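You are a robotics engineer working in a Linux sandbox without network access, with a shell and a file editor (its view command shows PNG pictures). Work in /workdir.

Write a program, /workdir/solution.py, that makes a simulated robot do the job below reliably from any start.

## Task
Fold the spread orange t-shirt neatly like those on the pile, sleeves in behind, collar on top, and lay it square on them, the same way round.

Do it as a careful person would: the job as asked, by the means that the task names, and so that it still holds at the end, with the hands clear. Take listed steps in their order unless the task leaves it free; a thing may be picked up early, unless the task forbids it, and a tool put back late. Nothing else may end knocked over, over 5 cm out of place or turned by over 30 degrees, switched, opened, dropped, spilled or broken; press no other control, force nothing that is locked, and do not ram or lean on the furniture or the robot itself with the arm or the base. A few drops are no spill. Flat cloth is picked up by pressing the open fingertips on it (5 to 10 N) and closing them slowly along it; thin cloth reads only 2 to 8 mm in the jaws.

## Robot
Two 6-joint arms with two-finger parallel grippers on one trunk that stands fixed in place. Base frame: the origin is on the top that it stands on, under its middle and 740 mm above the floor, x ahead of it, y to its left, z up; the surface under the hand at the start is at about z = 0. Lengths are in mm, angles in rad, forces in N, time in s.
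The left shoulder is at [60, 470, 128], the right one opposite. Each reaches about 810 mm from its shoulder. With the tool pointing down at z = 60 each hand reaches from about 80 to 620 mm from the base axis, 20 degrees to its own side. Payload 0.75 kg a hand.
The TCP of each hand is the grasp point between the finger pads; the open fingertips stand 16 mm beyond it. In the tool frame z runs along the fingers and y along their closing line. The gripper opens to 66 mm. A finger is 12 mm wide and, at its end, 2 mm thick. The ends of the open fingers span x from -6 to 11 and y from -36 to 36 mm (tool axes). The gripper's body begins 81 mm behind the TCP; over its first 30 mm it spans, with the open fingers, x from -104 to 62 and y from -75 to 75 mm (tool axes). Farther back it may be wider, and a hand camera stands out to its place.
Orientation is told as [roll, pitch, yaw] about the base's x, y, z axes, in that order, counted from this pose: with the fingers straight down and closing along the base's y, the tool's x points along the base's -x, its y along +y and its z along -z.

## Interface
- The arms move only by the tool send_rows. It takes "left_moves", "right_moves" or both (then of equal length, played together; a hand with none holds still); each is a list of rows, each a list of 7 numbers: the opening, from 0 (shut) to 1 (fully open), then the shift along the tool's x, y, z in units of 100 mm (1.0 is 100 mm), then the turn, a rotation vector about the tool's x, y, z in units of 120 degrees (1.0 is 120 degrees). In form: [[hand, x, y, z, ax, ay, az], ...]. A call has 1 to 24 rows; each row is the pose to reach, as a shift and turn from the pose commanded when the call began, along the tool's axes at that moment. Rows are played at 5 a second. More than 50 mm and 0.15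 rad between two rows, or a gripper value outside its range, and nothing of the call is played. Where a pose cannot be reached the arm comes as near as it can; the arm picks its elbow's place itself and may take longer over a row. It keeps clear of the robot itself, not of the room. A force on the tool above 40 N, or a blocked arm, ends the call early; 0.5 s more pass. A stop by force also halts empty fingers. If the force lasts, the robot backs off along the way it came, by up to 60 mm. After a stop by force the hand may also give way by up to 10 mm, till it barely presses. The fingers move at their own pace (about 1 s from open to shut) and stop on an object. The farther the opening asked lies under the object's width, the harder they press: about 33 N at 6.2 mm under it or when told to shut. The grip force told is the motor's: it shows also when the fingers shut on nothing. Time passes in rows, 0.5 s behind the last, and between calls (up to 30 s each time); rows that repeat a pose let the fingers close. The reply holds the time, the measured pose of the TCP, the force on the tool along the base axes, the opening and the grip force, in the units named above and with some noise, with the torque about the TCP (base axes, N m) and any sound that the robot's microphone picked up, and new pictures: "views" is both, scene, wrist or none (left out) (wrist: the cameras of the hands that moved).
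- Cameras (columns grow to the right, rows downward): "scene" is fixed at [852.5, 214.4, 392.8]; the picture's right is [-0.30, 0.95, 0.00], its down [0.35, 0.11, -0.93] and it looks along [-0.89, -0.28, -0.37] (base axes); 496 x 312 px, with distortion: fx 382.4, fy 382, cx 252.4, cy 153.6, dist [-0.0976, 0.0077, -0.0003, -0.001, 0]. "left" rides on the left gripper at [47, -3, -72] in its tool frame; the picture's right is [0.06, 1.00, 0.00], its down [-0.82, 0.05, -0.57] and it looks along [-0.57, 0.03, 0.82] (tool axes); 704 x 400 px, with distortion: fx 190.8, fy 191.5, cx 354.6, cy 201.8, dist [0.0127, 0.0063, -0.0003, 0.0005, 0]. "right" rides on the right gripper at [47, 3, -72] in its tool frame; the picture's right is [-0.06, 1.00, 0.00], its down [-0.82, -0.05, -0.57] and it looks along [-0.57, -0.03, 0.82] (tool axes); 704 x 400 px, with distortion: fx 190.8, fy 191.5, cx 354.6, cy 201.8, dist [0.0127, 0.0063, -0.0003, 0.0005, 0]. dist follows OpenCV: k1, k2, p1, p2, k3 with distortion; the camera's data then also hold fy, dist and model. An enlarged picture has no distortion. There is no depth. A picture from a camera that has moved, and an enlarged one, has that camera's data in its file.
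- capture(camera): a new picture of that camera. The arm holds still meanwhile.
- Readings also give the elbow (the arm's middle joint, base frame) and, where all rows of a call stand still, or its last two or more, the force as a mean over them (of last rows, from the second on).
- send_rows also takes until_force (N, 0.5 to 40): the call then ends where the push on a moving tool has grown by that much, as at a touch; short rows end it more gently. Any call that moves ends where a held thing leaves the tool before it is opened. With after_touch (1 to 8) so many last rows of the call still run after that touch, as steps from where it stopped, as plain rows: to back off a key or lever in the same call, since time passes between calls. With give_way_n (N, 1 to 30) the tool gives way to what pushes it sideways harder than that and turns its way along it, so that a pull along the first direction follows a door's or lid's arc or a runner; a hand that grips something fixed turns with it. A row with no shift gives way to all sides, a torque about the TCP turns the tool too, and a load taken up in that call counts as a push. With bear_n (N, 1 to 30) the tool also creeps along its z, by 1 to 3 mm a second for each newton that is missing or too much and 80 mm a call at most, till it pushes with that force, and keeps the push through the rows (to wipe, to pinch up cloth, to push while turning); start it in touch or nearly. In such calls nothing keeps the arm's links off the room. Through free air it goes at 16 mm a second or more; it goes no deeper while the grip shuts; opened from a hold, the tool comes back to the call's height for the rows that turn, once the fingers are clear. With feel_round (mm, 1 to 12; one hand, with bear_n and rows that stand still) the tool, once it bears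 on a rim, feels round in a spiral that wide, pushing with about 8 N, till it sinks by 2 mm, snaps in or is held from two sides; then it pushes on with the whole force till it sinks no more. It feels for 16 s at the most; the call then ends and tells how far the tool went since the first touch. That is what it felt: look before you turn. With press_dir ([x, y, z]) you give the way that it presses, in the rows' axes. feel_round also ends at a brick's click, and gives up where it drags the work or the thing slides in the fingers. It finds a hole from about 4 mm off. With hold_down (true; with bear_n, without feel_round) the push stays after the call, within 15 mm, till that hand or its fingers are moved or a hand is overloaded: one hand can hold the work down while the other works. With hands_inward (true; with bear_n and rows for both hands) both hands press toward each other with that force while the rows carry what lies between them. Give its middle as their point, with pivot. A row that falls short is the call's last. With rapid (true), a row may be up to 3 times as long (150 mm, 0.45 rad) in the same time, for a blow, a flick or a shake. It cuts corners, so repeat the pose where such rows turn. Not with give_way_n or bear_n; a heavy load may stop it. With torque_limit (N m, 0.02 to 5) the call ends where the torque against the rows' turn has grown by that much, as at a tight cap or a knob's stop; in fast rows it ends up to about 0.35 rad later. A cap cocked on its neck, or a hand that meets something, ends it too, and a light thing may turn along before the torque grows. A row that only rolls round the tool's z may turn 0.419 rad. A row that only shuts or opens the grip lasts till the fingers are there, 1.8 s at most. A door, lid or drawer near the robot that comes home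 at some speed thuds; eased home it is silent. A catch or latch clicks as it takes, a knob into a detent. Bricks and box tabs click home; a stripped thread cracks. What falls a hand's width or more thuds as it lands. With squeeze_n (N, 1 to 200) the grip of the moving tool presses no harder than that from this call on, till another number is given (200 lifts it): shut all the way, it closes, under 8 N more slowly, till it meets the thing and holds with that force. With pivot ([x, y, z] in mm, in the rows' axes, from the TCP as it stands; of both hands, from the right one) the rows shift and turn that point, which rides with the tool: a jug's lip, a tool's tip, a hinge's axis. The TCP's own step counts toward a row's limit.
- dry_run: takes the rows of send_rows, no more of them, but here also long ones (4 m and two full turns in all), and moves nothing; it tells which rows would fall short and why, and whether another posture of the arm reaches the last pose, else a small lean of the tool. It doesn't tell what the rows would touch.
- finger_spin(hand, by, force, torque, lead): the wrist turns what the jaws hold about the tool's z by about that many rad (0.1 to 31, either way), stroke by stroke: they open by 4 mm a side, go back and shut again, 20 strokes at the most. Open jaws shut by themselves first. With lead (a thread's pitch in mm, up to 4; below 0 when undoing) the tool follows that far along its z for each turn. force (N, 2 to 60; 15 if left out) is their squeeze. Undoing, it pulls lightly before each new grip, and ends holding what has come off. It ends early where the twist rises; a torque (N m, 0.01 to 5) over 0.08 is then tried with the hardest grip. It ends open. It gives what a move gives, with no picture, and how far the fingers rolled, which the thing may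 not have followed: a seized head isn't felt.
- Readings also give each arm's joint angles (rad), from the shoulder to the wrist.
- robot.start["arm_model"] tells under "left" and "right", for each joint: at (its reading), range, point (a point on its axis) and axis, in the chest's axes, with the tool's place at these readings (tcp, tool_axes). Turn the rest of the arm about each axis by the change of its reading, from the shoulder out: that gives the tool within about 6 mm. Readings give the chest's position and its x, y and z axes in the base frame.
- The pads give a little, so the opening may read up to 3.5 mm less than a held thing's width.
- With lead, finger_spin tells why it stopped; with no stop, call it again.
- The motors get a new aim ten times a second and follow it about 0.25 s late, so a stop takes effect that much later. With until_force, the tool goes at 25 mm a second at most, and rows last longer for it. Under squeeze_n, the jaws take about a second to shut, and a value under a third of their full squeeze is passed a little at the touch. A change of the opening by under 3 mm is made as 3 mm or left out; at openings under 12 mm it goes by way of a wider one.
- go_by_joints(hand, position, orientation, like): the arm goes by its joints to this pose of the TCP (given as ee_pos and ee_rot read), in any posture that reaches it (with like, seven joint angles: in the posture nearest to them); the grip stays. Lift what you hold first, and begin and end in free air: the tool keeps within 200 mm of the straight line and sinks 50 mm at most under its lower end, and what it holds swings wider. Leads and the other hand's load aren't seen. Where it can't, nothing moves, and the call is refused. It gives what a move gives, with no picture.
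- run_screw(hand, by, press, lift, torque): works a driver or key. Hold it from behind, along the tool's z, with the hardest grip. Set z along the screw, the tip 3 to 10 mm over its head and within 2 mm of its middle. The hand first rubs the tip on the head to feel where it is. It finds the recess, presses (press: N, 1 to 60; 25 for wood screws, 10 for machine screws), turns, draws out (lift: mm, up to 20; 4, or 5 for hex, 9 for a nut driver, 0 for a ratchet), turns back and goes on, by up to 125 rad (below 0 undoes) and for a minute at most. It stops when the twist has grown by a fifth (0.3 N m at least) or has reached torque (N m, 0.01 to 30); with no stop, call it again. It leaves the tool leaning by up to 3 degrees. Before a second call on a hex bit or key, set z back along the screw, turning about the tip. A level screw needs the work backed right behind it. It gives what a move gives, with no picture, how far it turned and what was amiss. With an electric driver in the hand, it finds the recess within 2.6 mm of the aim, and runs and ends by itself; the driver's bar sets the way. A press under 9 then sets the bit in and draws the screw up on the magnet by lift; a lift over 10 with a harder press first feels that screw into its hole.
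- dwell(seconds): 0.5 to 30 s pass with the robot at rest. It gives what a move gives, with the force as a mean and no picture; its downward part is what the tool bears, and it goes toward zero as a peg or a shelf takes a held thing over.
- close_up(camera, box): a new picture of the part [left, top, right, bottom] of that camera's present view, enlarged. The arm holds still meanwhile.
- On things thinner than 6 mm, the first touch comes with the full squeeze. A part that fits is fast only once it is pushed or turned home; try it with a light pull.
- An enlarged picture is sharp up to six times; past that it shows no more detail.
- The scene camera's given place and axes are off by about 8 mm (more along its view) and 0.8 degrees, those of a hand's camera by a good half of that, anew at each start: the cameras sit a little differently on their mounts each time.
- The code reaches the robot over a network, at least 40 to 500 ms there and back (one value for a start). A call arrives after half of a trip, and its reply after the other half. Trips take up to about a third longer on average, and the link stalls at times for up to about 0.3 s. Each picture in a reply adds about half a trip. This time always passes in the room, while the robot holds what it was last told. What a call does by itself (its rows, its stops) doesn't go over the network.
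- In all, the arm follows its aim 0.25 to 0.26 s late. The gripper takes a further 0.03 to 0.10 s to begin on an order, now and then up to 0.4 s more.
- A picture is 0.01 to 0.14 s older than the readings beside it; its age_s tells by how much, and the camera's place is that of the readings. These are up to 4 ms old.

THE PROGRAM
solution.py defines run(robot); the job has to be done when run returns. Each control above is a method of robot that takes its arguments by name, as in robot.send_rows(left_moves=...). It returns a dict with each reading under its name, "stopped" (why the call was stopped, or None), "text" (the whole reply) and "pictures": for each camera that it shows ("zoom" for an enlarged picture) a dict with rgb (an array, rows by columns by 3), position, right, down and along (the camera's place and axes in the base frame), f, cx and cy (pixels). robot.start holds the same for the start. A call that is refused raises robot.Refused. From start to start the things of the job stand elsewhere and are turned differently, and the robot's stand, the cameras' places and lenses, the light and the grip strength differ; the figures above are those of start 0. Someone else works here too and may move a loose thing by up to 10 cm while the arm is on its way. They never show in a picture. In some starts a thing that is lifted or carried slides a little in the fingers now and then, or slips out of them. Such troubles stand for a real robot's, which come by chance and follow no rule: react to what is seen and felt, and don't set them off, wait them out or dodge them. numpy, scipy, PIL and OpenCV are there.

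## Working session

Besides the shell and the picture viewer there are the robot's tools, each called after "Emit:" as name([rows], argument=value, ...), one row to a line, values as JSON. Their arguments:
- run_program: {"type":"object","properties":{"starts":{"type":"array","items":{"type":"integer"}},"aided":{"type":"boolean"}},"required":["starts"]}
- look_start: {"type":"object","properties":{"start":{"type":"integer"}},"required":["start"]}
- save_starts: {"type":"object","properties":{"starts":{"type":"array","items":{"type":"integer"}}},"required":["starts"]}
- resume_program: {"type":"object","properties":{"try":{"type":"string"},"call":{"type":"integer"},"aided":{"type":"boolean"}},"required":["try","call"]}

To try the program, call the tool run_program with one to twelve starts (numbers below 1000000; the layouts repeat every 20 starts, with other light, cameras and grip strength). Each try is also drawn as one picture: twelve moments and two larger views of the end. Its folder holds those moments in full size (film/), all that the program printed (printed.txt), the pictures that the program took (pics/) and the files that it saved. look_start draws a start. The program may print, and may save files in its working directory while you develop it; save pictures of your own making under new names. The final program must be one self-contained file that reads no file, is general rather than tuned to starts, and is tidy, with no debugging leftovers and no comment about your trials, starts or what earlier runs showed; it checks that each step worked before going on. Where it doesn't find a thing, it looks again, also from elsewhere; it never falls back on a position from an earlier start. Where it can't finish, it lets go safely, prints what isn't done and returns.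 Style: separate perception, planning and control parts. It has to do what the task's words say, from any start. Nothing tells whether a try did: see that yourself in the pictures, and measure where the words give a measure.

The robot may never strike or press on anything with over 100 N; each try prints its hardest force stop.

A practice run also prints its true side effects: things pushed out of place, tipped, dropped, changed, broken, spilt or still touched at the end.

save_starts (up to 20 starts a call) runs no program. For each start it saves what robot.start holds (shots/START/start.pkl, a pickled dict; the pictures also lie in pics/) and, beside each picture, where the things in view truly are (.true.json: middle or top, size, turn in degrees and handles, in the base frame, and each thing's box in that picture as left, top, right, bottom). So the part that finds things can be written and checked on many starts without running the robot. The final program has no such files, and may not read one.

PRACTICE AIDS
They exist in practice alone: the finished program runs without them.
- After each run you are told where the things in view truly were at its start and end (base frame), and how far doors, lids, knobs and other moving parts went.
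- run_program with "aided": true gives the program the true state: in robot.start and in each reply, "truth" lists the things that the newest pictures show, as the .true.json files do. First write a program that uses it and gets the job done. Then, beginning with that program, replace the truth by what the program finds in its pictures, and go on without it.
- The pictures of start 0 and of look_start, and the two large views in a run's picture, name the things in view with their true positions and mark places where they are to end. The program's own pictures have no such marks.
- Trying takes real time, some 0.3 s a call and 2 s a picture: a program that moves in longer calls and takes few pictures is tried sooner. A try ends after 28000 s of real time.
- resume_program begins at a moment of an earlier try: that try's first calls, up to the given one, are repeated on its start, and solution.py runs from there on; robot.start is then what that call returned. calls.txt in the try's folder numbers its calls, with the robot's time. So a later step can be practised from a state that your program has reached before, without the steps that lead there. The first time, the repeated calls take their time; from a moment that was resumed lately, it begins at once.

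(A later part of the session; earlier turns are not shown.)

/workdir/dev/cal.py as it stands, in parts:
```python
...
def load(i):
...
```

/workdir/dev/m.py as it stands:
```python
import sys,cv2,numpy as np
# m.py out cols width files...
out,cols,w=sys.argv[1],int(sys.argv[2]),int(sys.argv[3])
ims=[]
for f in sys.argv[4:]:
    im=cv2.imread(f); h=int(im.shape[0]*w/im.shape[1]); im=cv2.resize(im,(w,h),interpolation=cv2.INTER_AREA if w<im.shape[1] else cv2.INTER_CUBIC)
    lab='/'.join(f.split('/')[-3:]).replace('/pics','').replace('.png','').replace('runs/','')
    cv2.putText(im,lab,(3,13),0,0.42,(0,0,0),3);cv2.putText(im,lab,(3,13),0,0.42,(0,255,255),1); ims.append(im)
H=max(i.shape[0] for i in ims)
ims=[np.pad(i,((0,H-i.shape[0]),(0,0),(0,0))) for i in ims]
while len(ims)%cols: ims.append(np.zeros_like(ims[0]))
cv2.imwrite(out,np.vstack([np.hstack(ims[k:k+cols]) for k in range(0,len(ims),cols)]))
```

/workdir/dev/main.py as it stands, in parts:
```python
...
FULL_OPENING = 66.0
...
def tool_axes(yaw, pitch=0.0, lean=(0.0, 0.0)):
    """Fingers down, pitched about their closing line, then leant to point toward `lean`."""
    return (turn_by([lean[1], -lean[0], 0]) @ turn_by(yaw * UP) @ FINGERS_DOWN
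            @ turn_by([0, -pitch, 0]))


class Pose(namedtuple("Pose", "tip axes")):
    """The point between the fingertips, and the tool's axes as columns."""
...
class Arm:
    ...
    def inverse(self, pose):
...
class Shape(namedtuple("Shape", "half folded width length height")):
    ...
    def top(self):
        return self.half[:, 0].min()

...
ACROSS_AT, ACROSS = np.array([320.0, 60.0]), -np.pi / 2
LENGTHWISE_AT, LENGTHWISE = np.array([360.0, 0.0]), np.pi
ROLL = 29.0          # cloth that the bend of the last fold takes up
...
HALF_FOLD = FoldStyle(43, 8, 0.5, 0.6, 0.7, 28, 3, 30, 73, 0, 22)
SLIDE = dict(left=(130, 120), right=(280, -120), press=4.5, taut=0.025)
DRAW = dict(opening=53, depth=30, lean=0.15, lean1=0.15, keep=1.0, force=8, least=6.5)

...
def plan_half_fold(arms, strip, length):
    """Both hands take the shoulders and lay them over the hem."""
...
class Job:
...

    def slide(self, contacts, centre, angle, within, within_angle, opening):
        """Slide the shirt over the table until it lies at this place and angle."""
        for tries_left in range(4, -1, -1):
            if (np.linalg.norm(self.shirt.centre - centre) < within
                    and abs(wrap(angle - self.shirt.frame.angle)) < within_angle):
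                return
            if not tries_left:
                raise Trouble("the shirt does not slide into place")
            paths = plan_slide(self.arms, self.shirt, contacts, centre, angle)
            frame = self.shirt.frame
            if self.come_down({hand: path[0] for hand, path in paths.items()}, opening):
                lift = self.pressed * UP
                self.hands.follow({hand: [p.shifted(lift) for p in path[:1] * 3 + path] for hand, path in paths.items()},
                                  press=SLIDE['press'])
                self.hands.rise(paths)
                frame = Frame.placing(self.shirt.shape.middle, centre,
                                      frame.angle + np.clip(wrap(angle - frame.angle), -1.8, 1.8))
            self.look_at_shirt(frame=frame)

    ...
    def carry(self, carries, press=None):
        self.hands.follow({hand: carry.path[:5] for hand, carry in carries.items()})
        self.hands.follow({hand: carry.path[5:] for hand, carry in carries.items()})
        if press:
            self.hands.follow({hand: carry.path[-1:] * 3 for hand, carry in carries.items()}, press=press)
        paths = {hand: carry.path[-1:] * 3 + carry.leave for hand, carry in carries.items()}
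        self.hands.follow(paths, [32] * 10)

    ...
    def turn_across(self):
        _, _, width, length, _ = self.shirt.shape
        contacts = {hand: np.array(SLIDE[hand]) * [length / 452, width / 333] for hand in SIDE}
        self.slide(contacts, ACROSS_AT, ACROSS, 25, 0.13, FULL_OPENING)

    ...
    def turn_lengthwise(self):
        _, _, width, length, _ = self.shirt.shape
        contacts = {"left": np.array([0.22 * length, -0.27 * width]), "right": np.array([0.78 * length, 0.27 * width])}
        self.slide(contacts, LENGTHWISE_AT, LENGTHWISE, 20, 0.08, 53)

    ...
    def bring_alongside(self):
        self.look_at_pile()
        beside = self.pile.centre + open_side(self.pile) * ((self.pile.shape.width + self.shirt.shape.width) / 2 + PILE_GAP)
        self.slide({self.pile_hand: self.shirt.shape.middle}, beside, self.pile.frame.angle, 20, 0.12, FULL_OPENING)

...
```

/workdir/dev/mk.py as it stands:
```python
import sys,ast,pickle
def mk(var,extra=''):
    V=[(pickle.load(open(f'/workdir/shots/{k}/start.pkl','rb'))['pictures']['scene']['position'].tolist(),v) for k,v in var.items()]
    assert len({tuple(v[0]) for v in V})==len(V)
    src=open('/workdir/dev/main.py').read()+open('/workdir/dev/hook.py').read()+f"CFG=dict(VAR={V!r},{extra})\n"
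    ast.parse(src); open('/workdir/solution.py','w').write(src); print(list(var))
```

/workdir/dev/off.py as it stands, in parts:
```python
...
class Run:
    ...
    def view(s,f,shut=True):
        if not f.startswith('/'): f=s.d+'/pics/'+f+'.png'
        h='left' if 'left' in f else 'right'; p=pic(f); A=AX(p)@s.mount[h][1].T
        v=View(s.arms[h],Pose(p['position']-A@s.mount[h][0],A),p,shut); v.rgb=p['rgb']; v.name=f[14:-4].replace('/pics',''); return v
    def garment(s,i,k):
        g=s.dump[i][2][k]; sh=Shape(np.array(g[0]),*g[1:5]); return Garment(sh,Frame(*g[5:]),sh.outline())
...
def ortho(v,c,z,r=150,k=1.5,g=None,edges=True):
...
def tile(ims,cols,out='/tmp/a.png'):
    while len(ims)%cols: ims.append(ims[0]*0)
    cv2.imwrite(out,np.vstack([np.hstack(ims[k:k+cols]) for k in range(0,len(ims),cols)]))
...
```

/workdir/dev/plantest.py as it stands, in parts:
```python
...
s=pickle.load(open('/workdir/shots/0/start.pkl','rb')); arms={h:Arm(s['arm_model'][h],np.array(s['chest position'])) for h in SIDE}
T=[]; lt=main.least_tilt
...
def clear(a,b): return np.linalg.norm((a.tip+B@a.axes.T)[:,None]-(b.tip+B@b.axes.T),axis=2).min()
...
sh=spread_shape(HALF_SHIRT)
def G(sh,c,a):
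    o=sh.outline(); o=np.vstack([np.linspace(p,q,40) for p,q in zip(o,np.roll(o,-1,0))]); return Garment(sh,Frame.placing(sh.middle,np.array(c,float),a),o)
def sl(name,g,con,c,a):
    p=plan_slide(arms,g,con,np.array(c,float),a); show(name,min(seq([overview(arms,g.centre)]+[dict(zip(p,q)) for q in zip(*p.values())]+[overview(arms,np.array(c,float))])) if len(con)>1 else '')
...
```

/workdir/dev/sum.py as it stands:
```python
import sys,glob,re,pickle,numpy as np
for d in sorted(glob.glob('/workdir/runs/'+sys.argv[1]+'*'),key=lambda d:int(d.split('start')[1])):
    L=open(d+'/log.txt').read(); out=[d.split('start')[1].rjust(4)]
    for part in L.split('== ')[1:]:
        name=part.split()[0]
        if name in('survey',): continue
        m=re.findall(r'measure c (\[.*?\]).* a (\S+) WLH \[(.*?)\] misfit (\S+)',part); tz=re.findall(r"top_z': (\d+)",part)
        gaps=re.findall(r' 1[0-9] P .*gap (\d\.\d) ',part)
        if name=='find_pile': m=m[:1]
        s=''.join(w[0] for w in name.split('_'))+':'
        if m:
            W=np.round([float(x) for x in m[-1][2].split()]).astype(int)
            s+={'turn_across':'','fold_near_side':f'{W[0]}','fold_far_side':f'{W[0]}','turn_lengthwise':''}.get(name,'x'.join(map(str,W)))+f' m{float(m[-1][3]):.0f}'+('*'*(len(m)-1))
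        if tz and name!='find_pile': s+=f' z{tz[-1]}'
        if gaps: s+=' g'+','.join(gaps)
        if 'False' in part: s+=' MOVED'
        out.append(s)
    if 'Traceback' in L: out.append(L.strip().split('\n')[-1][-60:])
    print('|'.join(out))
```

```bash
cd /workdir/dev; sed -i 's/^SLIDE = .*/SLIDE = dict(left=(55, 70), right=(315, -130), press=3, taut=0.03)/' main.py; grep -h -A12 "== turn_lengthwise" ../runs/021_start{3,7,4}/log.txt | grep -E "measure| P " | cut -c1-150; cat > t6.py <<'E'
from plantest import *
g0=sh._replace(folded=(-1,1),width=187)
for X in (360,345,330,315):
  main.LENGTHWISE_AT=np.array([X,0.])
  for d in((0,0,0),(-17,0,.08),(10,10,-.08)):
    sl(f'len {X}',G(g0,ACROSS_AT+d[:2],ACROSS+d[2]),{'left':np.array([100,-50.]),'right':np.array([350,50.])},main.LENGTHWISE_AT,LENGTHWISE)
  for depth,op,l0 in((58,40,0),(50,56,.1),(38,46,.1)):
    main.HALF_FOLD=HALF_FOLD._replace(depth=depth,opening=op,lean0=l0); o=[]
    for d in((0,0,0),(15,15,.08),(15,-15,-.08),(-15,15,-.08),(-15,-15,.08)):
      g=G(g0,main.LENGTHWISE_AT+d[:2],LENGTHWISE+d[2]); C=plan_half_fold(arms,g,220); o.append((max(T[:2]),max(T[2:]))); T.clear()
    print('   ',depth,o)
E
python3 t6.py
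```

```text
  96.5 l 24 P [471.4, 50.2, 2.6] err [-4.3, 10.2, 0.1] F [-3.6, 4.9, 5.7] gap 53.3 
  96.5 r 24 P [217.0, -50.2, 2.5] err [10.6, -6.4, 2.7] F [0.4, -3.8, 6.3] gap 52.5 
  97.3 l 1 P [471.4, 50.2, 2.6] err [2.0, -1.2, 0.1] F [-4.3, 4.8, 5.2] gap 53.3 
  97.3 r 1 P [217.0, -50.2, 2.5] err [7.9, 1.2, 2.5] F [0.5, -4.0, 5.6] gap 52.5 
  118.4 l 24 P [472.6, 50.9, 2.5] err [-4.5, 8.3, 1.7] F [-4.4, 5.3, 5.5] gap 53.4 
  118.4 r 24 P [215.5, -50.9, 2.6] err [10.4, -7.9, 1.2] F [0.5, -4.8, 6.4] gap 52.9 
  119.8 l 1 P [472.6, 50.9, 2.5] err [2.0, -1.8, 1.7] F [-3.7, 4.9, 5.5] gap 53.4 
  119.8 r 1 P [215.5, -50.9, 2.6] err [7.9, 0.6, 1.1] F [-0.7, -5.0, 6.4] gap 52.9 
  102.2 l 24 P [472.6, 51.8, 2.6] err [-4.4, 9.8, 2.5] F [-3.8, 4.2, 5.2] gap 52.8 
  102.2 r 24 P [215.6, -51.8, 2.5] err [11.3, -7.5, 1.4] F [1.6, -3.6, 7.1] gap 52.8 
  103.2 l 1 P [472.6, 51.8, 2.6] err [2.2, -1.1, 2.6] F [-4.9, 4.6, 4.4] gap 52.8 
  103.2 r 1 P [215.6, -51.8, 2.5] err [7.7, 0.5, 1.7] F [-0.4, -4.0, 5.7] gap 52.6 
len 360 99 tilt [0.2, 0.0, 0.0, 0.0, 0.0, 0.0]
len 360 97 tilt [0.2, 0.0, 0.0, 0.0, 0.0, 0.0]
len 360 96 tilt [0.15, 0.0, 0.0, 0.0, 0.0, 0.0]
    58 [(0.5, 0.55), (0.85, 9.0), (0.85, 9.0), (0.5, 0.8), (0.5, 0.8)]
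    50 [(0.7, 0.55), (9.0, 9.0), (9.0, 9.0), (0.7, 9.0), (0.7, 9.0)]
    38 [(0.75, 0.55), (9.0, 9.0), (9.0, 9.0), (0.8, 9.0), (0.8, 9.0)]
len 345 88 tilt [0.1, 0.0, 0.0, 0.0, 0.0, 0.0]
len 345 86 tilt [0.1, 0.0, 0.0, 0.0, 0.0, 0.0]
len 345 90 tilt [0.1, 0.0, 0.0, 0.0, 0.0, 0.0]
    58 [(0.5, 0.55), (0.7, 9.0), (0.7, 9.0), (0.5, 0.8), (0.5, 0.8)]
    50 [(0.6, 0.55), (9.0, 9.0), (9.0, 9.0), (0.6, 9.0), (0.6, 9.0)]
    38 [(0.65, 0.55), (9.0, 9.0), (9.0, 9.0), (0.65, 9.0), (0.65, 9.0)]
len 330 83 tilt [0.05, 0.0, 0.0, 0.0, 0.0, 0.0]
len 330 80 tilt [0.05, 0.0, 0.0, 0.0, 0.0, 0.0]
len 330 84 tilt [0.05, 0.0, 0.0, 0.0, 0.0, 0.0]
    58 [(0.5, 0.55), (0.6, 0.65), (0.6, 0.65), (0.5, 0.85), (0.5, 0.85)]
    50 [(0.5, 0.55), (0.85, 9.0), (0.85, 9.0), (0.5, 0.85), (0.5, 0.85)]
    38 [(0.55, 0.55), (9.0, 9.0), (9.0, 9.0), (0.55, 0.85), (0.55, 0.85)]
len 315 77 tilt [0.0, 0.0, 0.0, 0.0, 0.0, 0.0]
len 315 75 tilt [0.0, 0.0, 0.0, 0.0, 0.0, 0.0]
len 315 78 tilt [0.0, 0.0, 0.0, 0.0, 0.0, 0.0]
    58 [(0.5, 0.55), (0.5, 0.65), (0.5, 0.65), (0.5, 0.85), (0.5, 0.85)]
    50 [(0.5, 0.55), (0.75, 9.0), (0.75, 9.0), (0.5, 0.85), (0.5, 0.85)]
    38 [(0.5, 0.55), (0.8, 9.0), (0.8, 9.0), (0.5, 0.85), (0.5, 0.85)]
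```

```bash
cd /workdir/dev; python3 - <<'E'
import glob,re
for f in sorted(glob.glob('../runs/02[0-2]_*/log.txt')):
    L=open(f).read()
    if '== fold_in_half' in L:
        p=L.split('== turn_lengthwise')[1].split('==')[0]; print(f[8:-8],re.findall(r'measure (.*) cpu',p)[-1])
from plantest import *
print(np.array(s['arm_model']['left']['range']))
a=arms['left']; print(a.upper,a.fore,a.hand)
for x,y,z in((540,70,0),(560,70,0),(560,70,70),(580,70,0),(560,45,0),(560,45,-15)):
    for p in(.5,.7): print(x,y,z,p,a.inverse(Pose(np.array([x,y,z],float),tool_axes(-np.pi/2,p))))
E
```

```text
Traceback (most recent call last):
  File "<stdin>", line 5, in <module>
IndexError: list index out of range
```

```bash
cd /workdir/dev; python3 - <<'E'
import glob,re
for f in sorted(glob.glob('../runs/02[0-2]_*/log.txt')):
    L=open(f).read()
    if '== fold_in_half' in L and '== turn_lengthwise' in L:
        p=L.split('== turn_lengthwise')[1].split('==')[0]; print(f[8:-8],re.findall(r'measure (.*) cpu',p)[-1])
from plantest import *
print(np.array(s['arm_model']['left']['range']).tolist())
a=arms['left']; print(a.upper,a.fore,a.hand)
for x,y,z in((540,70,0),(560,70,0),(560,70,70),(580,70,0),(560,45,0),(560,45,-15)):
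    for p in(.5,.7): print(x,y,z,p,a.inverse(Pose(np.array([x,y,z],float),tool_axes(-np.pi/2,p))))
E
```

```text
021_start1 c [353.1  -5.2] neck [558.5 -12.3] a 178.0 WLH [181.  441.4   8.5] misfit 6.9 ext [-16. -93.] [434.  94.]
021_start11 c [344.7  -1.4] neck [551.    3.4] a -178.7 WLH [182.  444.8   8.5] misfit 5.8 ext [-18. -95.] [434.  96.]
021_start14 c [371.3  -3.4] neck [578.4   4.6] a -177.8 WLH [175.9 446.6   8.5] misfit 8.3 ext [-18. -92.] [442.  92.]
021_start17 c [361.6  -2.3] neck [567.9   7.3] a -177.3 WLH [181.8 444.9   8.5] misfit 5.0 ext [-18. -94.] [435.  93.]
021_start18 c [360.   -2.4] neck [564.6   4.1] a -178.2 WLH [180.9 441.5   8.5] misfit 6.2 ext [-18. -93.] [433.  93.]
021_start2 c [363.8  -7.4] neck [570.8   1. ] a -177.7 WLH [190.  446.5   8.5] misfit 7.1 ext [-17. -96.] [440.  97.]
021_start3 c [359.6  -5.3] neck [567.1  -0.6] a -178.7 WLH [174.8 446.7   8.5] misfit 4.9 ext [-18. -90.] [438.  90.]
021_start4 c [362.   -2.2] neck [569.1   5.1] a -178.0 WLH [182.5 446.2   8.5] misfit 4.1 ext [-17. -93.] [433.  93.]
021_start5 c [353.4  -4.4] neck [558.5 -10.9] a 178.2 WLH [183.3 441.8   8.5] misfit 4.7 ext [-15. -94.] [431.  94.]
021_start7 c [365.2  -0.9] neck [572.7   4.9] a -178.4 WLH [177.  446.9   8.5] misfit 4.6 ext [-16. -92.] [432.  92.]
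021_start8 c [349.1  -2.9] neck [555.7   2.3] a -178.5 WLH [183.1 445.1   8.5] misfit 5.1 ext [-17. -95.] [434.  95.]
022_start14 c [367.2  -4.2] neck [572.7   4.8] a -177.5 WLH [181.4 442.7   8.5] misfit 5.2 ext [-18. -95.] [434.  93.]
022_start17 c [360.    1.2] neck [562.9   4.8] a -179.0 WLH [178.4 437.4   8.5] misfit 5.7 ext [-16. -94.] [428.  93.]
022_start2 c [366.6  -6.8] neck [570.5  -2.1] a -178.7 WLH [182.6 439.3   8.5] misfit 9.3 ext [-15. -96.] [433. 101.]
022_start3 c [366.3 -10.5] neck [561.9  -0.7] a -177.1 WLH [178.8 422.    8.5] misfit 13.1 ext [-22. -94.] [421.  93.]
022_start5 c [368.1 -11.9] neck [573.1  -1.4] a -177.1 WLH [180.8 441.3   8.5] misfit 4.1 ext [-16. -93.] [430.  93.]
022_start8 c [367.7  -8.2] neck [ 5.703e+02 -2.000e-01] a -177.7 WLH [190.8 436.5   8.5] misfit 19.0 ext [ -21. -101.] [436.  99.]
[[-3.05433, 3.05433], [-1.81514, 1.22173], [0.0, 0.0], [0.03491, 3.10669], [-3.05433, 3.05433], [-1.8326, 2.19911], [-3.05433, 3.05433]]
305.87673988062585 300.00214999229587 215.72428495303217
540 70 0 0.5 [-0.55  1.11  0.71 -0.48  1.09  1.19]
540 70 0 0.7 [-0.5   1.07  0.88 -0.76  0.97  1.45]
560 70 0 0.5 [-0.54  1.2   0.53 -0.46  1.18  1.17]
560 70 0 0.7 [-0.48  1.14  0.74 -0.73  1.03  1.4 ]
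560 70 70 0.5 [-0.54  1.17  0.36 -0.44  1.36  1.07]
560 70 70 0.7 [-0.48  1.06  0.65 -0.67  1.16  1.28]
580 70 0 0.5 [-0.52  1.35  0.23 -0.44  1.32  1.11]
580 70 0 0.7 [-0.47  1.23  0.55 -0.7   1.11  1.35]
560 45 0 0.5 [-0.57  1.3   0.33 -0.44  1.25  1.08]
560 45 0 0.7 [-0.52  1.2   0.62 -0.7   1.05  1.33]
560 45 -15 0.5 [-0.57  1.32  0.36 -0.44  1.22  1.1 ]
560 45 -15 0.7 [-0.52  1.22  0.63 -0.71  1.03  1.35]
```

```bash
cd /workdir/dev; python3 - <<'E'
s=open('main.py').read()
s=s.replace("np.array([360.0, 0.0]), np.pi","np.array([335.0, 3.0]), np.pi")
s=s.replace("within, within_angle, opening):","within, within_angle, opening, press):").replace("press=SLIDE['press'])","press=press)")
s=s.replace("25, 0.13, FULL_OPENING)","25, 0.13, FULL_OPENING, 3)").replace("20, 0.08, 53)","20, 0.08, 53, 4)").replace("20, 0.12, FULL_OPENING)","20, 0.12, FULL_OPENING, 6)")
s=s.replace("least=6.5","least=5")
open('main.py','w').write(s)
from mk import mk
A=dict(depth=58,opening=40); B=dict(depth=50,opening=56,lean0=.1); C=dict(depth=42,opening=46,lean0=.1)
D1=dict(lean=.2,lean1=.45,depth=35,keep=.8); D2=dict(opening=64,lean=.15,lean1=.3,depth=48,keep=.5)
v=lambda h,d:dict(HALF_FOLD=h,DRAW=d)
mk({4:v(A,D1),11:v(B,D1),14:v(C,D1),17:v(B,D2),18:v(C,D2),3:v(A,D2),20:v(A,D1),26:v(B,D1),27:v(C,D1),22:v(A,D2),24:v(B,D2),1:v(C,D2)},"")
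E
```

```text
[4, 11, 14, 17, 18, 3, 20, 26, 27, 22, 24, 1]
```

Emit:
run_program(starts=[4,11,14,17,18,3,20,26,27,22,24,1], aided=true)

```text
start 4: the program ran to its end; ended at 185 s after 66 calls; force stops 0; side effects: none; picture: runs/025_start4/film.png
truly, at the start (base frame, mm): orange t-shirt middle [351.0, 167.0, 2.0], its own corners (two of the hem, then the upper outer ends) [[605.0, 296.0, 2.0], [554.0, -33.0, 2.0], [198.0, -65.0, 3.0], [277.0, 434.0, 3.0]], the middle of its top edge [151.0, 198.0, 2.0], 100% lying open; folded orange t-shirt middle [437.0, -297.0, 31.0], turned 91.0 degrees; folded orange t-shirt middle [439.0, -300.0, 10.0], turned 89.0 degrees
truly, at the end (base frame, mm): orange t-shirt middle [443.0, -290.0, 54.0], its own corners (two of the hem, then the upper outer ends) [[348.0, -323.0, 55.0], [351.0, -268.0, 57.0], [422.0, -325.0, 54.0], [405.0, -253.0, 52.0]], the middle of its top edge [340.0, -295.0, 48.0], 27% lying open; folded orange t-shirt middle [437.0, -297.0, 31.0], turned 91.0 degrees; folded orange t-shirt middle [439.0, -300.0, 10.0], turned 89.0 degrees

start 11: the program ran to its end; ended at 170 s after 67 calls; force stops 0; side effects: none; picture: runs/025_start11/film.png
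truly, at the start (base frame, mm): orange t-shirt middle [345.0, 103.0, 2.0], its own corners (two of the hem, then the upper outer ends) [[572.0, 276.0, 2.0], [581.0, -57.0, 2.0], [237.0, -153.0, 3.0], [223.0, 352.0, 3.0]], the middle of its top edge [142.0, 97.0, 2.0], 100% lying open; folded orange t-shirt middle [437.0, -297.0, 31.0], turned 91.0 degrees; folded orange t-shirt middle [439.0, -300.0, 10.0], turned 89.0 degrees
truly, at the end (base frame, mm): orange t-shirt middle [442.0, -300.0, 55.0], its own corners (two of the hem, then the upper outer ends) [[349.0, -333.0, 56.0], [342.0, -260.0, 51.0], [424.0, -326.0, 57.0], [436.0, -298.0, 46.0]], the middle of its top edge [336.0, -310.0, 49.0], 26% lying open; folded orange t-shirt middle [437.0, -297.0, 31.0], turned 91.0 degrees; folded orange t-shirt middle [439.0, -300.0, 10.0], turned 89.0 degrees

start 14: the program ran to its end; ended at 177 s after 66 calls; force stops 0; side effects: none; picture: runs/025_start14/film.png
truly, at the start (base frame, mm): orange t-shirt middle [367.0, 160.0, 2.0], its own corners (two of the hem, then the upper outer ends) [[615.0, 300.0, 2.0], [579.0, -31.0, 2.0], [225.0, -79.0, 3.0], [281.0, 423.0, 3.0]], the middle of its top edge [165.0, 182.0, 2.0], 100% lying open; folded orange t-shirt middle [437.0, -297.0, 31.0], turned 91.0 degrees; folded orange t-shirt middle [439.0, -300.0, 10.0], turned 89.0 degrees
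truly, at the end (base frame, mm): orange t-shirt middle [438.0, -295.0, 54.0], its own corners (two of the hem, then the upper outer ends) [[352.0, -328.0, 58.0], [345.0, -254.0, 50.0], [419.0, -329.0, 57.0], [437.0, -310.0, 47.0]], the middle of its top edge [334.0, -319.0, 43.0], 27% lying open; folded orange t-shirt middle [437.0, -297.0, 31.0], turned 91.0 degrees; folded orange t-shirt middle [439.0, -300.0, 10.0], turned 89.0 degrees

start 17: the program ran to its end; ended at 184 s after 66 calls; force stops 0; side effects: none; picture: runs/025_start17/film.png
truly, at the start (base frame, mm): orange t-shirt middle [362.0, 118.0, 2.0], its own corners (two of the hem, then the upper outer ends) [[609.0, 259.0, 2.0], [575.0, -72.0, 2.0], [222.0, -122.0, 3.0], [274.0, 380.0, 3.0]], the middle of its top edge [160.0, 138.0, 2.0], 100% lying open; folded orange t-shirt middle [437.0, -297.0, 31.0], turned 91.0 degrees; folded orange t-shirt middle [439.0, -300.0, 10.0], turned 89.0 degrees
truly, at the end (base frame, mm): orange t-shirt middle [441.0, -299.0, 55.0], its own corners (two of the hem, then the upper outer ends) [[348.0, -332.0, 55.0], [345.0, -255.0, 51.0], [424.0, -336.0, 56.0], [451.0, -316.0, 50.0]], the middle of its top edge [337.0, -312.0, 50.0], 26% lying open; folded orange t-shirt middle [437.0, -297.0, 31.0], turned 91.0 degrees; folded orange t-shirt middle [439.0, -300.0, 10.0], turned 89.0 degrees

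start 18: the program ran to its end; ended at 193 s after 66 calls; force stops 0; side effects: none; picture: runs/025_start18/film.png
truly, at the start (base frame, mm): orange t-shirt middle [374.0, 144.0, 2.0], its own corners (two of the hem, then the upper outer ends) [[609.0, 306.0, 2.0], [602.0, -27.0, 2.0], [254.0, -106.0, 3.0], [264.0, 399.0, 3.0]], the middle of its top edge [171.0, 148.0, 2.0], 100% lying open; folded orange t-shirt middle [437.0, -297.0, 31.0], turned 91.0 degrees; folded orange t-shirt middle [439.0, -300.0, 10.0], turned 89.0 degrees
truly, at the end (base frame, mm): orange t-shirt middle [439.0, -293.0, 55.0], its own corners (two of the hem, then the upper outer ends) [[346.0, -323.0, 56.0], [346.0, -247.0, 50.0], [420.0, -336.0, 54.0], [426.0, -302.0, 46.0]], the middle of its top edge [334.0, -307.0, 47.0], 26% lying open; folded orange t-shirt middle [437.0, -297.0, 31.0], turned 91.0 degrees; folded orange t-shirt middle [439.0, -300.0, 10.0], turned 89.0 degrees

start 3: the program ran to its end; ended at 177 s after 66 calls; force stops 0; side effects: none; picture: runs/025_start3/film.png
truly, at the start (base frame, mm): orange t-shirt middle [341.0, 117.0, 2.0], its own corners (two of the hem, then the upper outer ends) [[577.0, 278.0, 2.0], [568.0, -55.0, 2.0], [219.0, -132.0, 3.0], [233.0, 372.0, 3.0]], the middle of its top edge [138.0, 122.0, 2.0], 100% lying open; folded orange t-shirt middle [437.0, -297.0, 31.0], turned 91.0 degrees; folded orange t-shirt middle [439.0, -300.0, 10.0], turned 89.0 degrees
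truly, at the end (base frame, mm): orange t-shirt middle [441.0, -290.0, 56.0], its own corners (two of the hem, then the upper outer ends) [[346.0, -318.0, 56.0], [341.0, -255.0, 52.0], [421.0, -340.0, 59.0], [469.0, -324.0, 55.0]], the middle of its top edge [341.0, -313.0, 56.0], 27% lying open; folded orange t-shirt middle [437.0, -297.0, 31.0], turned 91.0 degrees; folded orange t-shirt middle [439.0, -300.0, 10.0], turned 89.0 degrees

start 20: the program ran to its end; ended at 186 s after 66 calls; force stops 0; side effects: none; picture: runs/025_start20/film.png
truly, at the start (base frame, mm): orange t-shirt middle [374.0, 69.0, 2.0], its own corners (two of the hem, then the upper outer ends) [[608.0, 232.0, 2.0], [603.0, -101.0, 2.0], [255.0, -181.0, 3.0], [263.0, 323.0, 3.0]], the middle of its top edge [171.0, 72.0, 2.0], 100% lying open; folded orange t-shirt middle [437.0, -347.0, 31.0], turned 91.0 degrees; folded orange t-shirt middle [439.0, -350.0, 10.0], turned 89.0 degrees
truly, at the end (base frame, mm): orange t-shirt middle [444.0, -335.0, 54.0], its own corners (two of the hem, then the upper outer ends) [[353.0, -366.0, 57.0], [354.0, -317.0, 52.0], [416.0, -380.0, 58.0], [467.0, -355.0, 46.0]], the middle of its top edge [338.0, -348.0, 46.0], 26% lying open; folded orange t-shirt middle [437.0, -347.0, 31.0], turned 91.0 degrees; folded orange t-shirt middle [439.0, -350.0, 10.0], turned 89.0 degrees

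start 26: the program ran to its end; ended at 184 s after 66 calls; force stops 0; side effects: none; picture: runs/025_start26/film.png
truly, at the start (base frame, mm): orange t-shirt middle [390.0, 55.0, 2.0], its own corners (two of the hem, then the upper outer ends) [[623.0, 219.0, 2.0], [619.0, -114.0, 2.0], [272.0, -196.0, 3.0], [278.0, 309.0, 3.0]], the middle of its top edge [187.0, 58.0, 2.0], 100% lying open; folded orange t-shirt middle [437.0, -347.0, 31.0], turned 91.0 degrees; folded orange t-shirt middle [439.0, -350.0, 10.0], turned 89.0 degrees
truly, at the end (base frame, mm): orange t-shirt middle [444.0, -348.0, 55.0], its own corners (two of the hem, then the upper outer ends) [[341.0, -384.0, 58.0], [333.0, -336.0, 53.0], [439.0, -388.0, 56.0], [409.0, -304.0, 51.0]], the middle of its top edge [346.0, -367.0, 55.0], 25% lying open; folded orange t-shirt middle [437.0, -347.0, 31.0], turned 91.0 degrees; folded orange t-shirt middle [439.0, -350.0, 10.0], turned 89.0 degrees

start 27: the program ran to its end; ended at 179 s after 67 calls; force stops 0; side effects: none; picture: runs/025_start27/film.png
truly, at the start (base frame, mm): orange t-shirt middle [333.0, 154.0, 2.0], its own corners (two of the hem, then the upper outer ends) [[542.0, 348.0, 2.0], [583.0, 17.0, 2.0], [250.0, -110.0, 3.0], [188.0, 391.0, 3.0]], the middle of its top edge [132.0, 130.0, 2.0], 100% lying open; folded orange t-shirt middle [437.0, -297.0, 31.0], turned 91.0 degrees; folded orange t-shirt middle [439.0, -300.0, 10.0], turned 89.0 degrees
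truly, at the end (base frame, mm): orange t-shirt middle [442.0, -293.0, 55.0], its own corners (two of the hem, then the upper outer ends) [[339.0, -327.0, 56.0], [328.0, -266.0, 51.0], [440.0, -333.0, 56.0], [486.0, -296.0, 48.0]], the middle of its top edge [343.0, -311.0, 56.0], 26% lying open; folded orange t-shirt middle [437.0, -297.0, 31.0], turned 91.0 degrees; folded orange t-shirt middle [439.0, -300.0, 10.0], turned 89.0 degrees

start 22: the program ran to its end; ended at 175 s after 66 calls; force stops 0; side effects: none; picture: runs/025_start22/film.png
truly, at the start (base frame, mm): orange t-shirt middle [356.0, 129.0, 2.0], its own corners (two of the hem, then the upper outer ends) [[594.0, 286.0, 2.0], [580.0, -47.0, 2.0], [231.0, -118.0, 3.0], [252.0, 386.0, 3.0]], the middle of its top edge [153.0, 138.0, 2.0], 100% lying open; folded orange t-shirt middle [437.0, -297.0, 31.0], turned 91.0 degrees; folded orange t-shirt middle [439.0, -300.0, 10.0], turned 89.0 degrees
truly, at the end (base frame, mm): orange t-shirt middle [439.0, -289.0, 55.0], its own corners (two of the hem, then the upper outer ends) [[347.0, -317.0, 52.0], [341.0, -247.0, 51.0], [424.0, -324.0, 58.0], [450.0, -339.0, 51.0]], the middle of its top edge [345.0, -308.0, 54.0], 26% lying open; folded orange t-shirt middle [437.0, -297.0, 31.0], turned 91.0 degrees; folded orange t-shirt middle [439.0, -300.0, 10.0], turned 89.0 degrees

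start 24: the program ran to its end; ended at 168 s after 66 calls; force stops 0; side effects: none; picture: runs/025_start24/film.png
truly, at the start (base frame, mm): orange t-shirt middle [351.0, 167.0, 2.0], its own corners (two of the hem, then the upper outer ends) [[605.0, 296.0, 2.0], [554.0, -33.0, 2.0], [198.0, -65.0, 3.0], [277.0, 434.0, 3.0]], the middle of its top edge [151.0, 198.0, 2.0], 100% lying open; folded orange t-shirt middle [437.0, -297.0, 31.0], turned 91.0 degrees; folded orange t-shirt middle [439.0, -300.0, 10.0], turned 89.0 degrees
truly, at the end (base frame, mm): orange t-shirt middle [443.0, -294.0, 55.0], its own corners (two of the hem, then the upper outer ends) [[355.0, -329.0, 57.0], [345.0, -255.0, 51.0], [429.0, -336.0, 54.0], [454.0, -308.0, 47.0]], the middle of its top edge [334.0, -311.0, 48.0], 27% lying open; folded orange t-shirt middle [437.0, -297.0, 31.0], turned 91.0 degrees; folded orange t-shirt middle [439.0, -300.0, 10.0], turned 89.0 degrees

start 1: the program ran to its end; ended at 172 s after 66 calls; force stops 0; side effects: none; picture: runs/025_start1/film.png
truly, at the start (base frame, mm): orange t-shirt middle [364.0, 116.0, 2.0], its own corners (two of the hem, then the upper outer ends) [[574.0, 309.0, 2.0], [613.0, -22.0, 2.0], [280.0, -147.0, 3.0], [220.0, 354.0, 3.0]], the middle of its top edge [163.0, 93.0, 2.0], 100% lying open; folded orange t-shirt middle [437.0, -297.0, 31.0], turned 91.0 degrees; folded orange t-shirt middle [439.0, -300.0, 10.0], turned 89.0 degrees
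truly, at the end (base frame, mm): orange t-shirt middle [440.0, -297.0, 56.0], its own corners (two of the hem, then the upper outer ends) [[342.0, -323.0, 52.0], [334.0, -251.0, 52.0], [434.0, -328.0, 54.0], [454.0, -303.0, 47.0]], the middle of its top edge [341.0, -314.0, 51.0], 26% lying open; folded orange t-shirt middle [437.0, -297.0, 31.0], turned 91.0 degrees; folded orange t-shirt middle [439.0, -300.0, 10.0], turned 89.0 degrees
```

```bash
cd /workdir; cp dev/main.py dev/main_025.py; python3 dev/sum.py 025; ls runs/025_start4/pics | tail -8; python3 dev/m.py /tmp/a.png 4 480 $(for s in 4 3 20 22 11 17 26 24 14 18 27 1; do ls runs/025_start$s/pics/*zoom.png | tail -1; done)
```

```text
   1|fp:178x213x35 m15|ta: m2 z10|fns:179 m3 z31 g3.1,4.7|ffs:174 m3 z34 g2.7,4.7|tl: m4 z36|fih:175x219x15 m7 z39 g4.7,5.1|ba:179x222x6 m6* z38|lop:178x198x81 m23 z85 g5.9
   3|fp:178x213x34 m11|ta: m8 z7|fns:180 m5 z24 g4.8,2.6|ffs:178 m6 z25 g4.1,3.3|tl: m5 z24|fih:179x211x21 m7 z43 g4.1,4.1|ba:178x208x23 m10* z40|lop:187x203x65 m26 z84 g7.8
   4|fp:180x218x30 m9|ta: m6 z7|fns:177 m4 z25 g4.6,3.3|ffs:177 m4 z25 g3.1,6.5|tl: m4 z24|fih:180x219x21 m5 z45 g6.8,5.1|ba:182x220x18 m5* z44|lop:179x211x72 m18 z81 g6.5
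  11|fp:177x215x34 m12|ta: m10 z7|fns:175 m5 z30 g4.0,2.6|ffs:174 m4 z31 g3.0,3.6|tl: m4 z31|fih:180x221x15 m5 z38 g4.0,4.6|ba:180x220x12 m6* z35|lop:187x214x56 m15 z80 g8.6
  14|fp:174x211x44 m17|ta: m3 z8|fns:183 m5 z27 g4.1,3.3|ffs:184 m4 z29 g3.3,3.7|tl: m6 z23|fih:184x227x14 m5 z37 g6.7,3.0|ba:185x229x10 m4* z34|lop:197x226x48 m17 z79 g5.9
  17|fp:178x213x34 m13|ta: m6 z8|fns:179 m4 z28 g2.8,2.8|ffs:181 m4 z26 g3.2,3.2|tl: m5 z26|fih:182x218x23 m7 z40 g4.0,4.8|ba:183x217x20 m7* z35|lop:190x204x66 m26 z88 g6.4
  18|fp:180x217x30 m14|ta: m4 z7|fns:181 m5 z26 g4.1,3.2|ffs:180 m8 z31 g4.2,3.1|tl: m8 z27|fih:183x220x22 m6 z34 g6.2,5.7|ba:183x226x17 m6* z34|lop:188x208x52 m32 z90 g6.4
  20|fp:183x219x27 m9|ta: m6 z7|fns:184 m4 z26 g4.7,5.8|ffs:183 m3 z25 g4.9,6.5|tl: m5 z24|fih:180x210x29 m9 z40 g6.5,3.6|ba:176x207x33 m11* z35|lop:185x216x66 m20 z80 g6.7
  22|fp:178x217x32 m14|ta: m6 z8|fns:175 m6 z30 g3.5,3.0|ffs:173 m6 z26 g3.8,3.0|tl: m6 z25|fih:173x208x27 m9 z45 g7.0,2.4|ba:174x209x24 m8* z40|lop:192x204x67 m16 z85 g6.5
  24|fp:180x219x31 m14|ta: m6 z7|fns:181 m4 z25 g3.2,4.2|ffs:181 m4 z25 g3.8,3.5|tl: m8 z24|fih:179x223x21 m7 z39 g4.5,4.0|ba:181x224x19 m8* z34|lop:192x223x56 m17 z85 g6.9
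  26|fp:176x213x38 m9|ta: m5 z8|fns:171 m4 z30 g3.8,3.5|ffs:172 m6 z28 g4.6,4.6|tl: m4 z26|fih:173x218x22 m8 z39 g4.9,4.7|ba:173x217x23 m8* z38|lop:176x211x64 m17 z84 g7.0
  27|fp:180x216x32 m9|ta: m5 z7|fns:180 m4 z23 g4.0,5.0|ffs:178 m5 z27 g3.5,3.5|tl: m5 z27|fih:180x215x16 m7 z43 g6.7,6.6|ba:182x220x10 m7* z41|lop:190x216x46 m14 z80 g6.7
088_left.json
088_left.png
088_right.json
088_right.png
089_right.json
089_right.png
091_zoom.json
091_zoom.png
```

View /tmp/a.png

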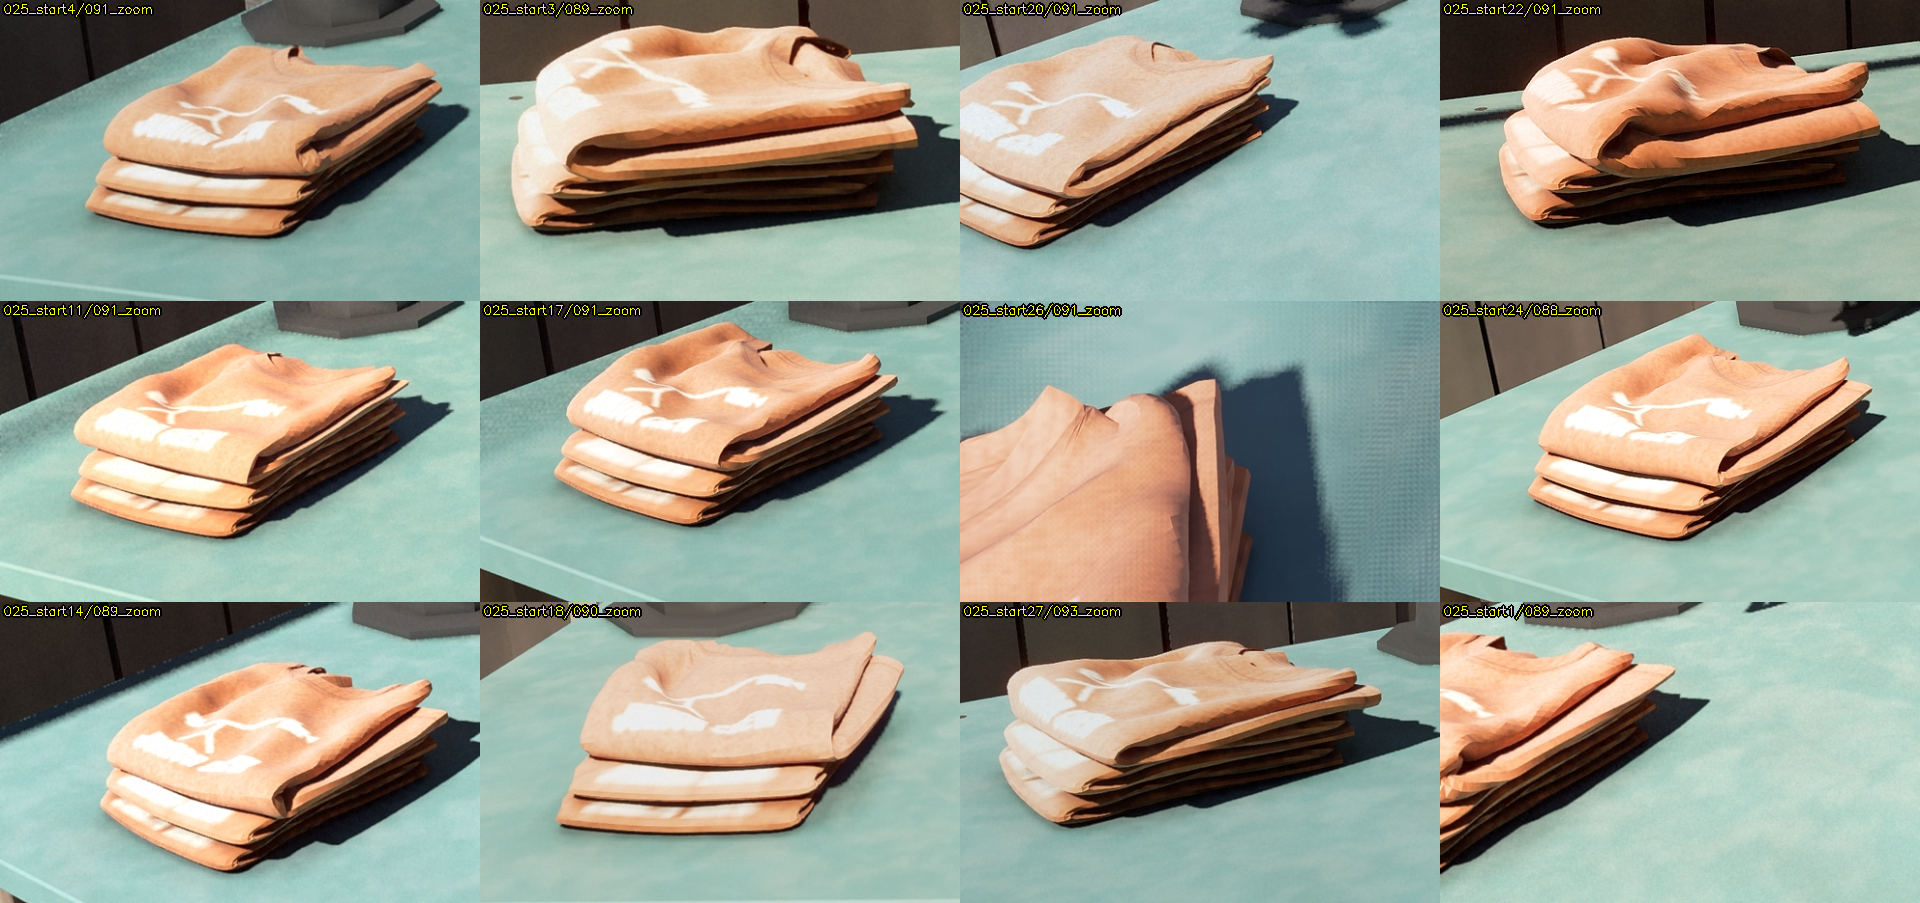

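```bash
cd /workdir; cat > dev/skew.py <<'E'
import sys,glob,pickle,numpy as np
for d in sorted(glob.glob('/workdir/runs/'+sys.argv[1]+'*'),key=lambda d:int(d.split('start')[1])):
    o=[d.split('start')[1].rjust(4)]
    for step,t,st,tr in pickle.load(open(d+'/dump.pkl','rb')):
        if step in('survey','find_pile','turn_across','fold_near_side','fold_far_side','turn_lengthwise'): continue
        s=tr['shirt']; c=np.array(s['centre']); n=np.array(s['neck']); h=np.array(s['own_corners'])[:2].mean(0); C=np.array(s['corners'])[:,:2]
        e=sorted([np.linalg.norm(C[0]-C[1]),np.linalg.norm(C[1]-C[2])])
        o.append(f"{step[:5]} neck{np.round(n-c)[:2].astype(int).tolist()} hem{np.round(h-c)[:2].astype(int).tolist()} {e[0]:.0f}x{e[1]:.0f} z{s['top_z']:.0f}".ljust(47))
    print('|'.join(o))
print(tr['shirt']) if len(sys.argv)>2 else 0
E
python3 dev/skew.py 025 1
```

```text
   1|fold_ neck[-104, -2] hem[-97, 6] 174x196 z39   |bring neck[-101, -8] hem[-98, 2] 173x196 z38   |lay_o neck[-99, -17] hem[-102, 10] 192x193 z85 
   3|fold_ neck[-102, -6] hem[-94, 4] 170x196 z43   |bring neck[-102, -12] hem[-94, -1] 170x195 z40 |lay_o neck[-100, -23] hem[-98, 4] 199x205 z84  
   4|fold_ neck[-105, -5] hem[-93, -8] 177x194 z45  |bring neck[-104, -5] hem[-92, -7] 176x193 z44  |lay_o neck[-103, -5] hem[-94, -6] 186x188 z81  
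  11|fold_ neck[-109, -3] hem[-92, -4] 172x198 z38  |bring neck[-109, -6] hem[-92, -5] 169x196 z35  |lay_o neck[-106, -10] hem[-96, 4] 190x201 z80  
  14|fold_ neck[-107, -5] hem[-90, 6] 183x191 z37   |bring neck[-108, -5] hem[-90, 8] 181x192 z34   |lay_o neck[-104, -24] hem[-90, 4] 190x195 z79  
  17|fold_ neck[-108, -8] hem[-94, 7] 182x198 z40   |bring neck[-107, -10] hem[-95, 6] 178x197 z35  |lay_o neck[-104, -13] hem[-94, 6] 194x199 z88  
  18|fold_ neck[-106, -6] hem[-94, 6] 181x191 z34   |bring neck[-106, -4] hem[-94, 8] 179x191 z34   |lay_o neck[-105, -14] hem[-93, 8] 189x201 z90  
  20|fold_ neck[-100, -9] hem[-92, -6] 185x199 z40  |bring neck[-101, -6] hem[-90, -4] 180x198 z35  |lay_o neck[-106, -13] hem[-90, -6] 178x201 z80 
  22|fold_ neck[-93, 5] hem[-91, 4] 167x194 z45     |bring neck[-93, 3] hem[-92, 4] 164x193 z40     |lay_o neck[-94, -19] hem[-95, 7] 186x208 z85   
  24|fold_ neck[-112, -5] hem[-94, 4] 182x190 z39   |bring neck[-112, -9] hem[-94, 2] 180x191 z34   |lay_o neck[-109, -17] hem[-93, 2] 189x192 z85  
  26|fold_ neck[-98, -8] hem[-106, -4] 171x199 z39  |bring neck[-98, -9] hem[-106, -6] 171x200 z38  |lay_o neck[-98, -19] hem[-107, -12] 180x201 z84
  27|fold_ neck[-104, -5] hem[-103, 0] 177x198 z43  |bring neck[-101, -7] hem[-106, 0] 175x200 z41  |lay_o neck[-99, -18] hem[-108, -4] 182x204 z80 
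{'name': 'orange t-shirt', 'centre': [442.0, -293.0, 55.0], 'corners': [[522.0, -190.0, 52.0], [319.0, -212.0, 50.0], [362.0, -389.0, 58.0], [540.0, -364.0, 69.0]], 'top_z': 80.0, 'own_corners': [[339.0, -327.0, 56.0], [328.0, -266.0, 51.0], [440.0, -333.0, 56.0], [486.0, -296.0, 48.0]], 'lies_open': 0.26, 'neck': [343.0, -311.0, 56.0]}
```

```bash
cd /workdir; cat > dev/top.py <<'E'
from off import *
# top.py run [index from the end] starts...
ims=[]; k=int(sys.argv[2])
for s in sys.argv[3:] or sorted([d.split('start')[1] for d in glob.glob('/workdir/runs/'+sys.argv[1]+'_*')],key=int):
    R=Run(f'{sys.argv[1]}_start{s}'); f=[f for f in R.files if 'right' in f][k]; v=R.view(f); g=R.garment(-1,'pile')
    ims.append(ortho(v,g.centre,62,150,1.55,g,False))
tile(ims,4)
E
cd dev; python3 top.py 025 -2 4 3 20 22 11 17 26 24 14 18 27 1
```

```text
(no output)
```

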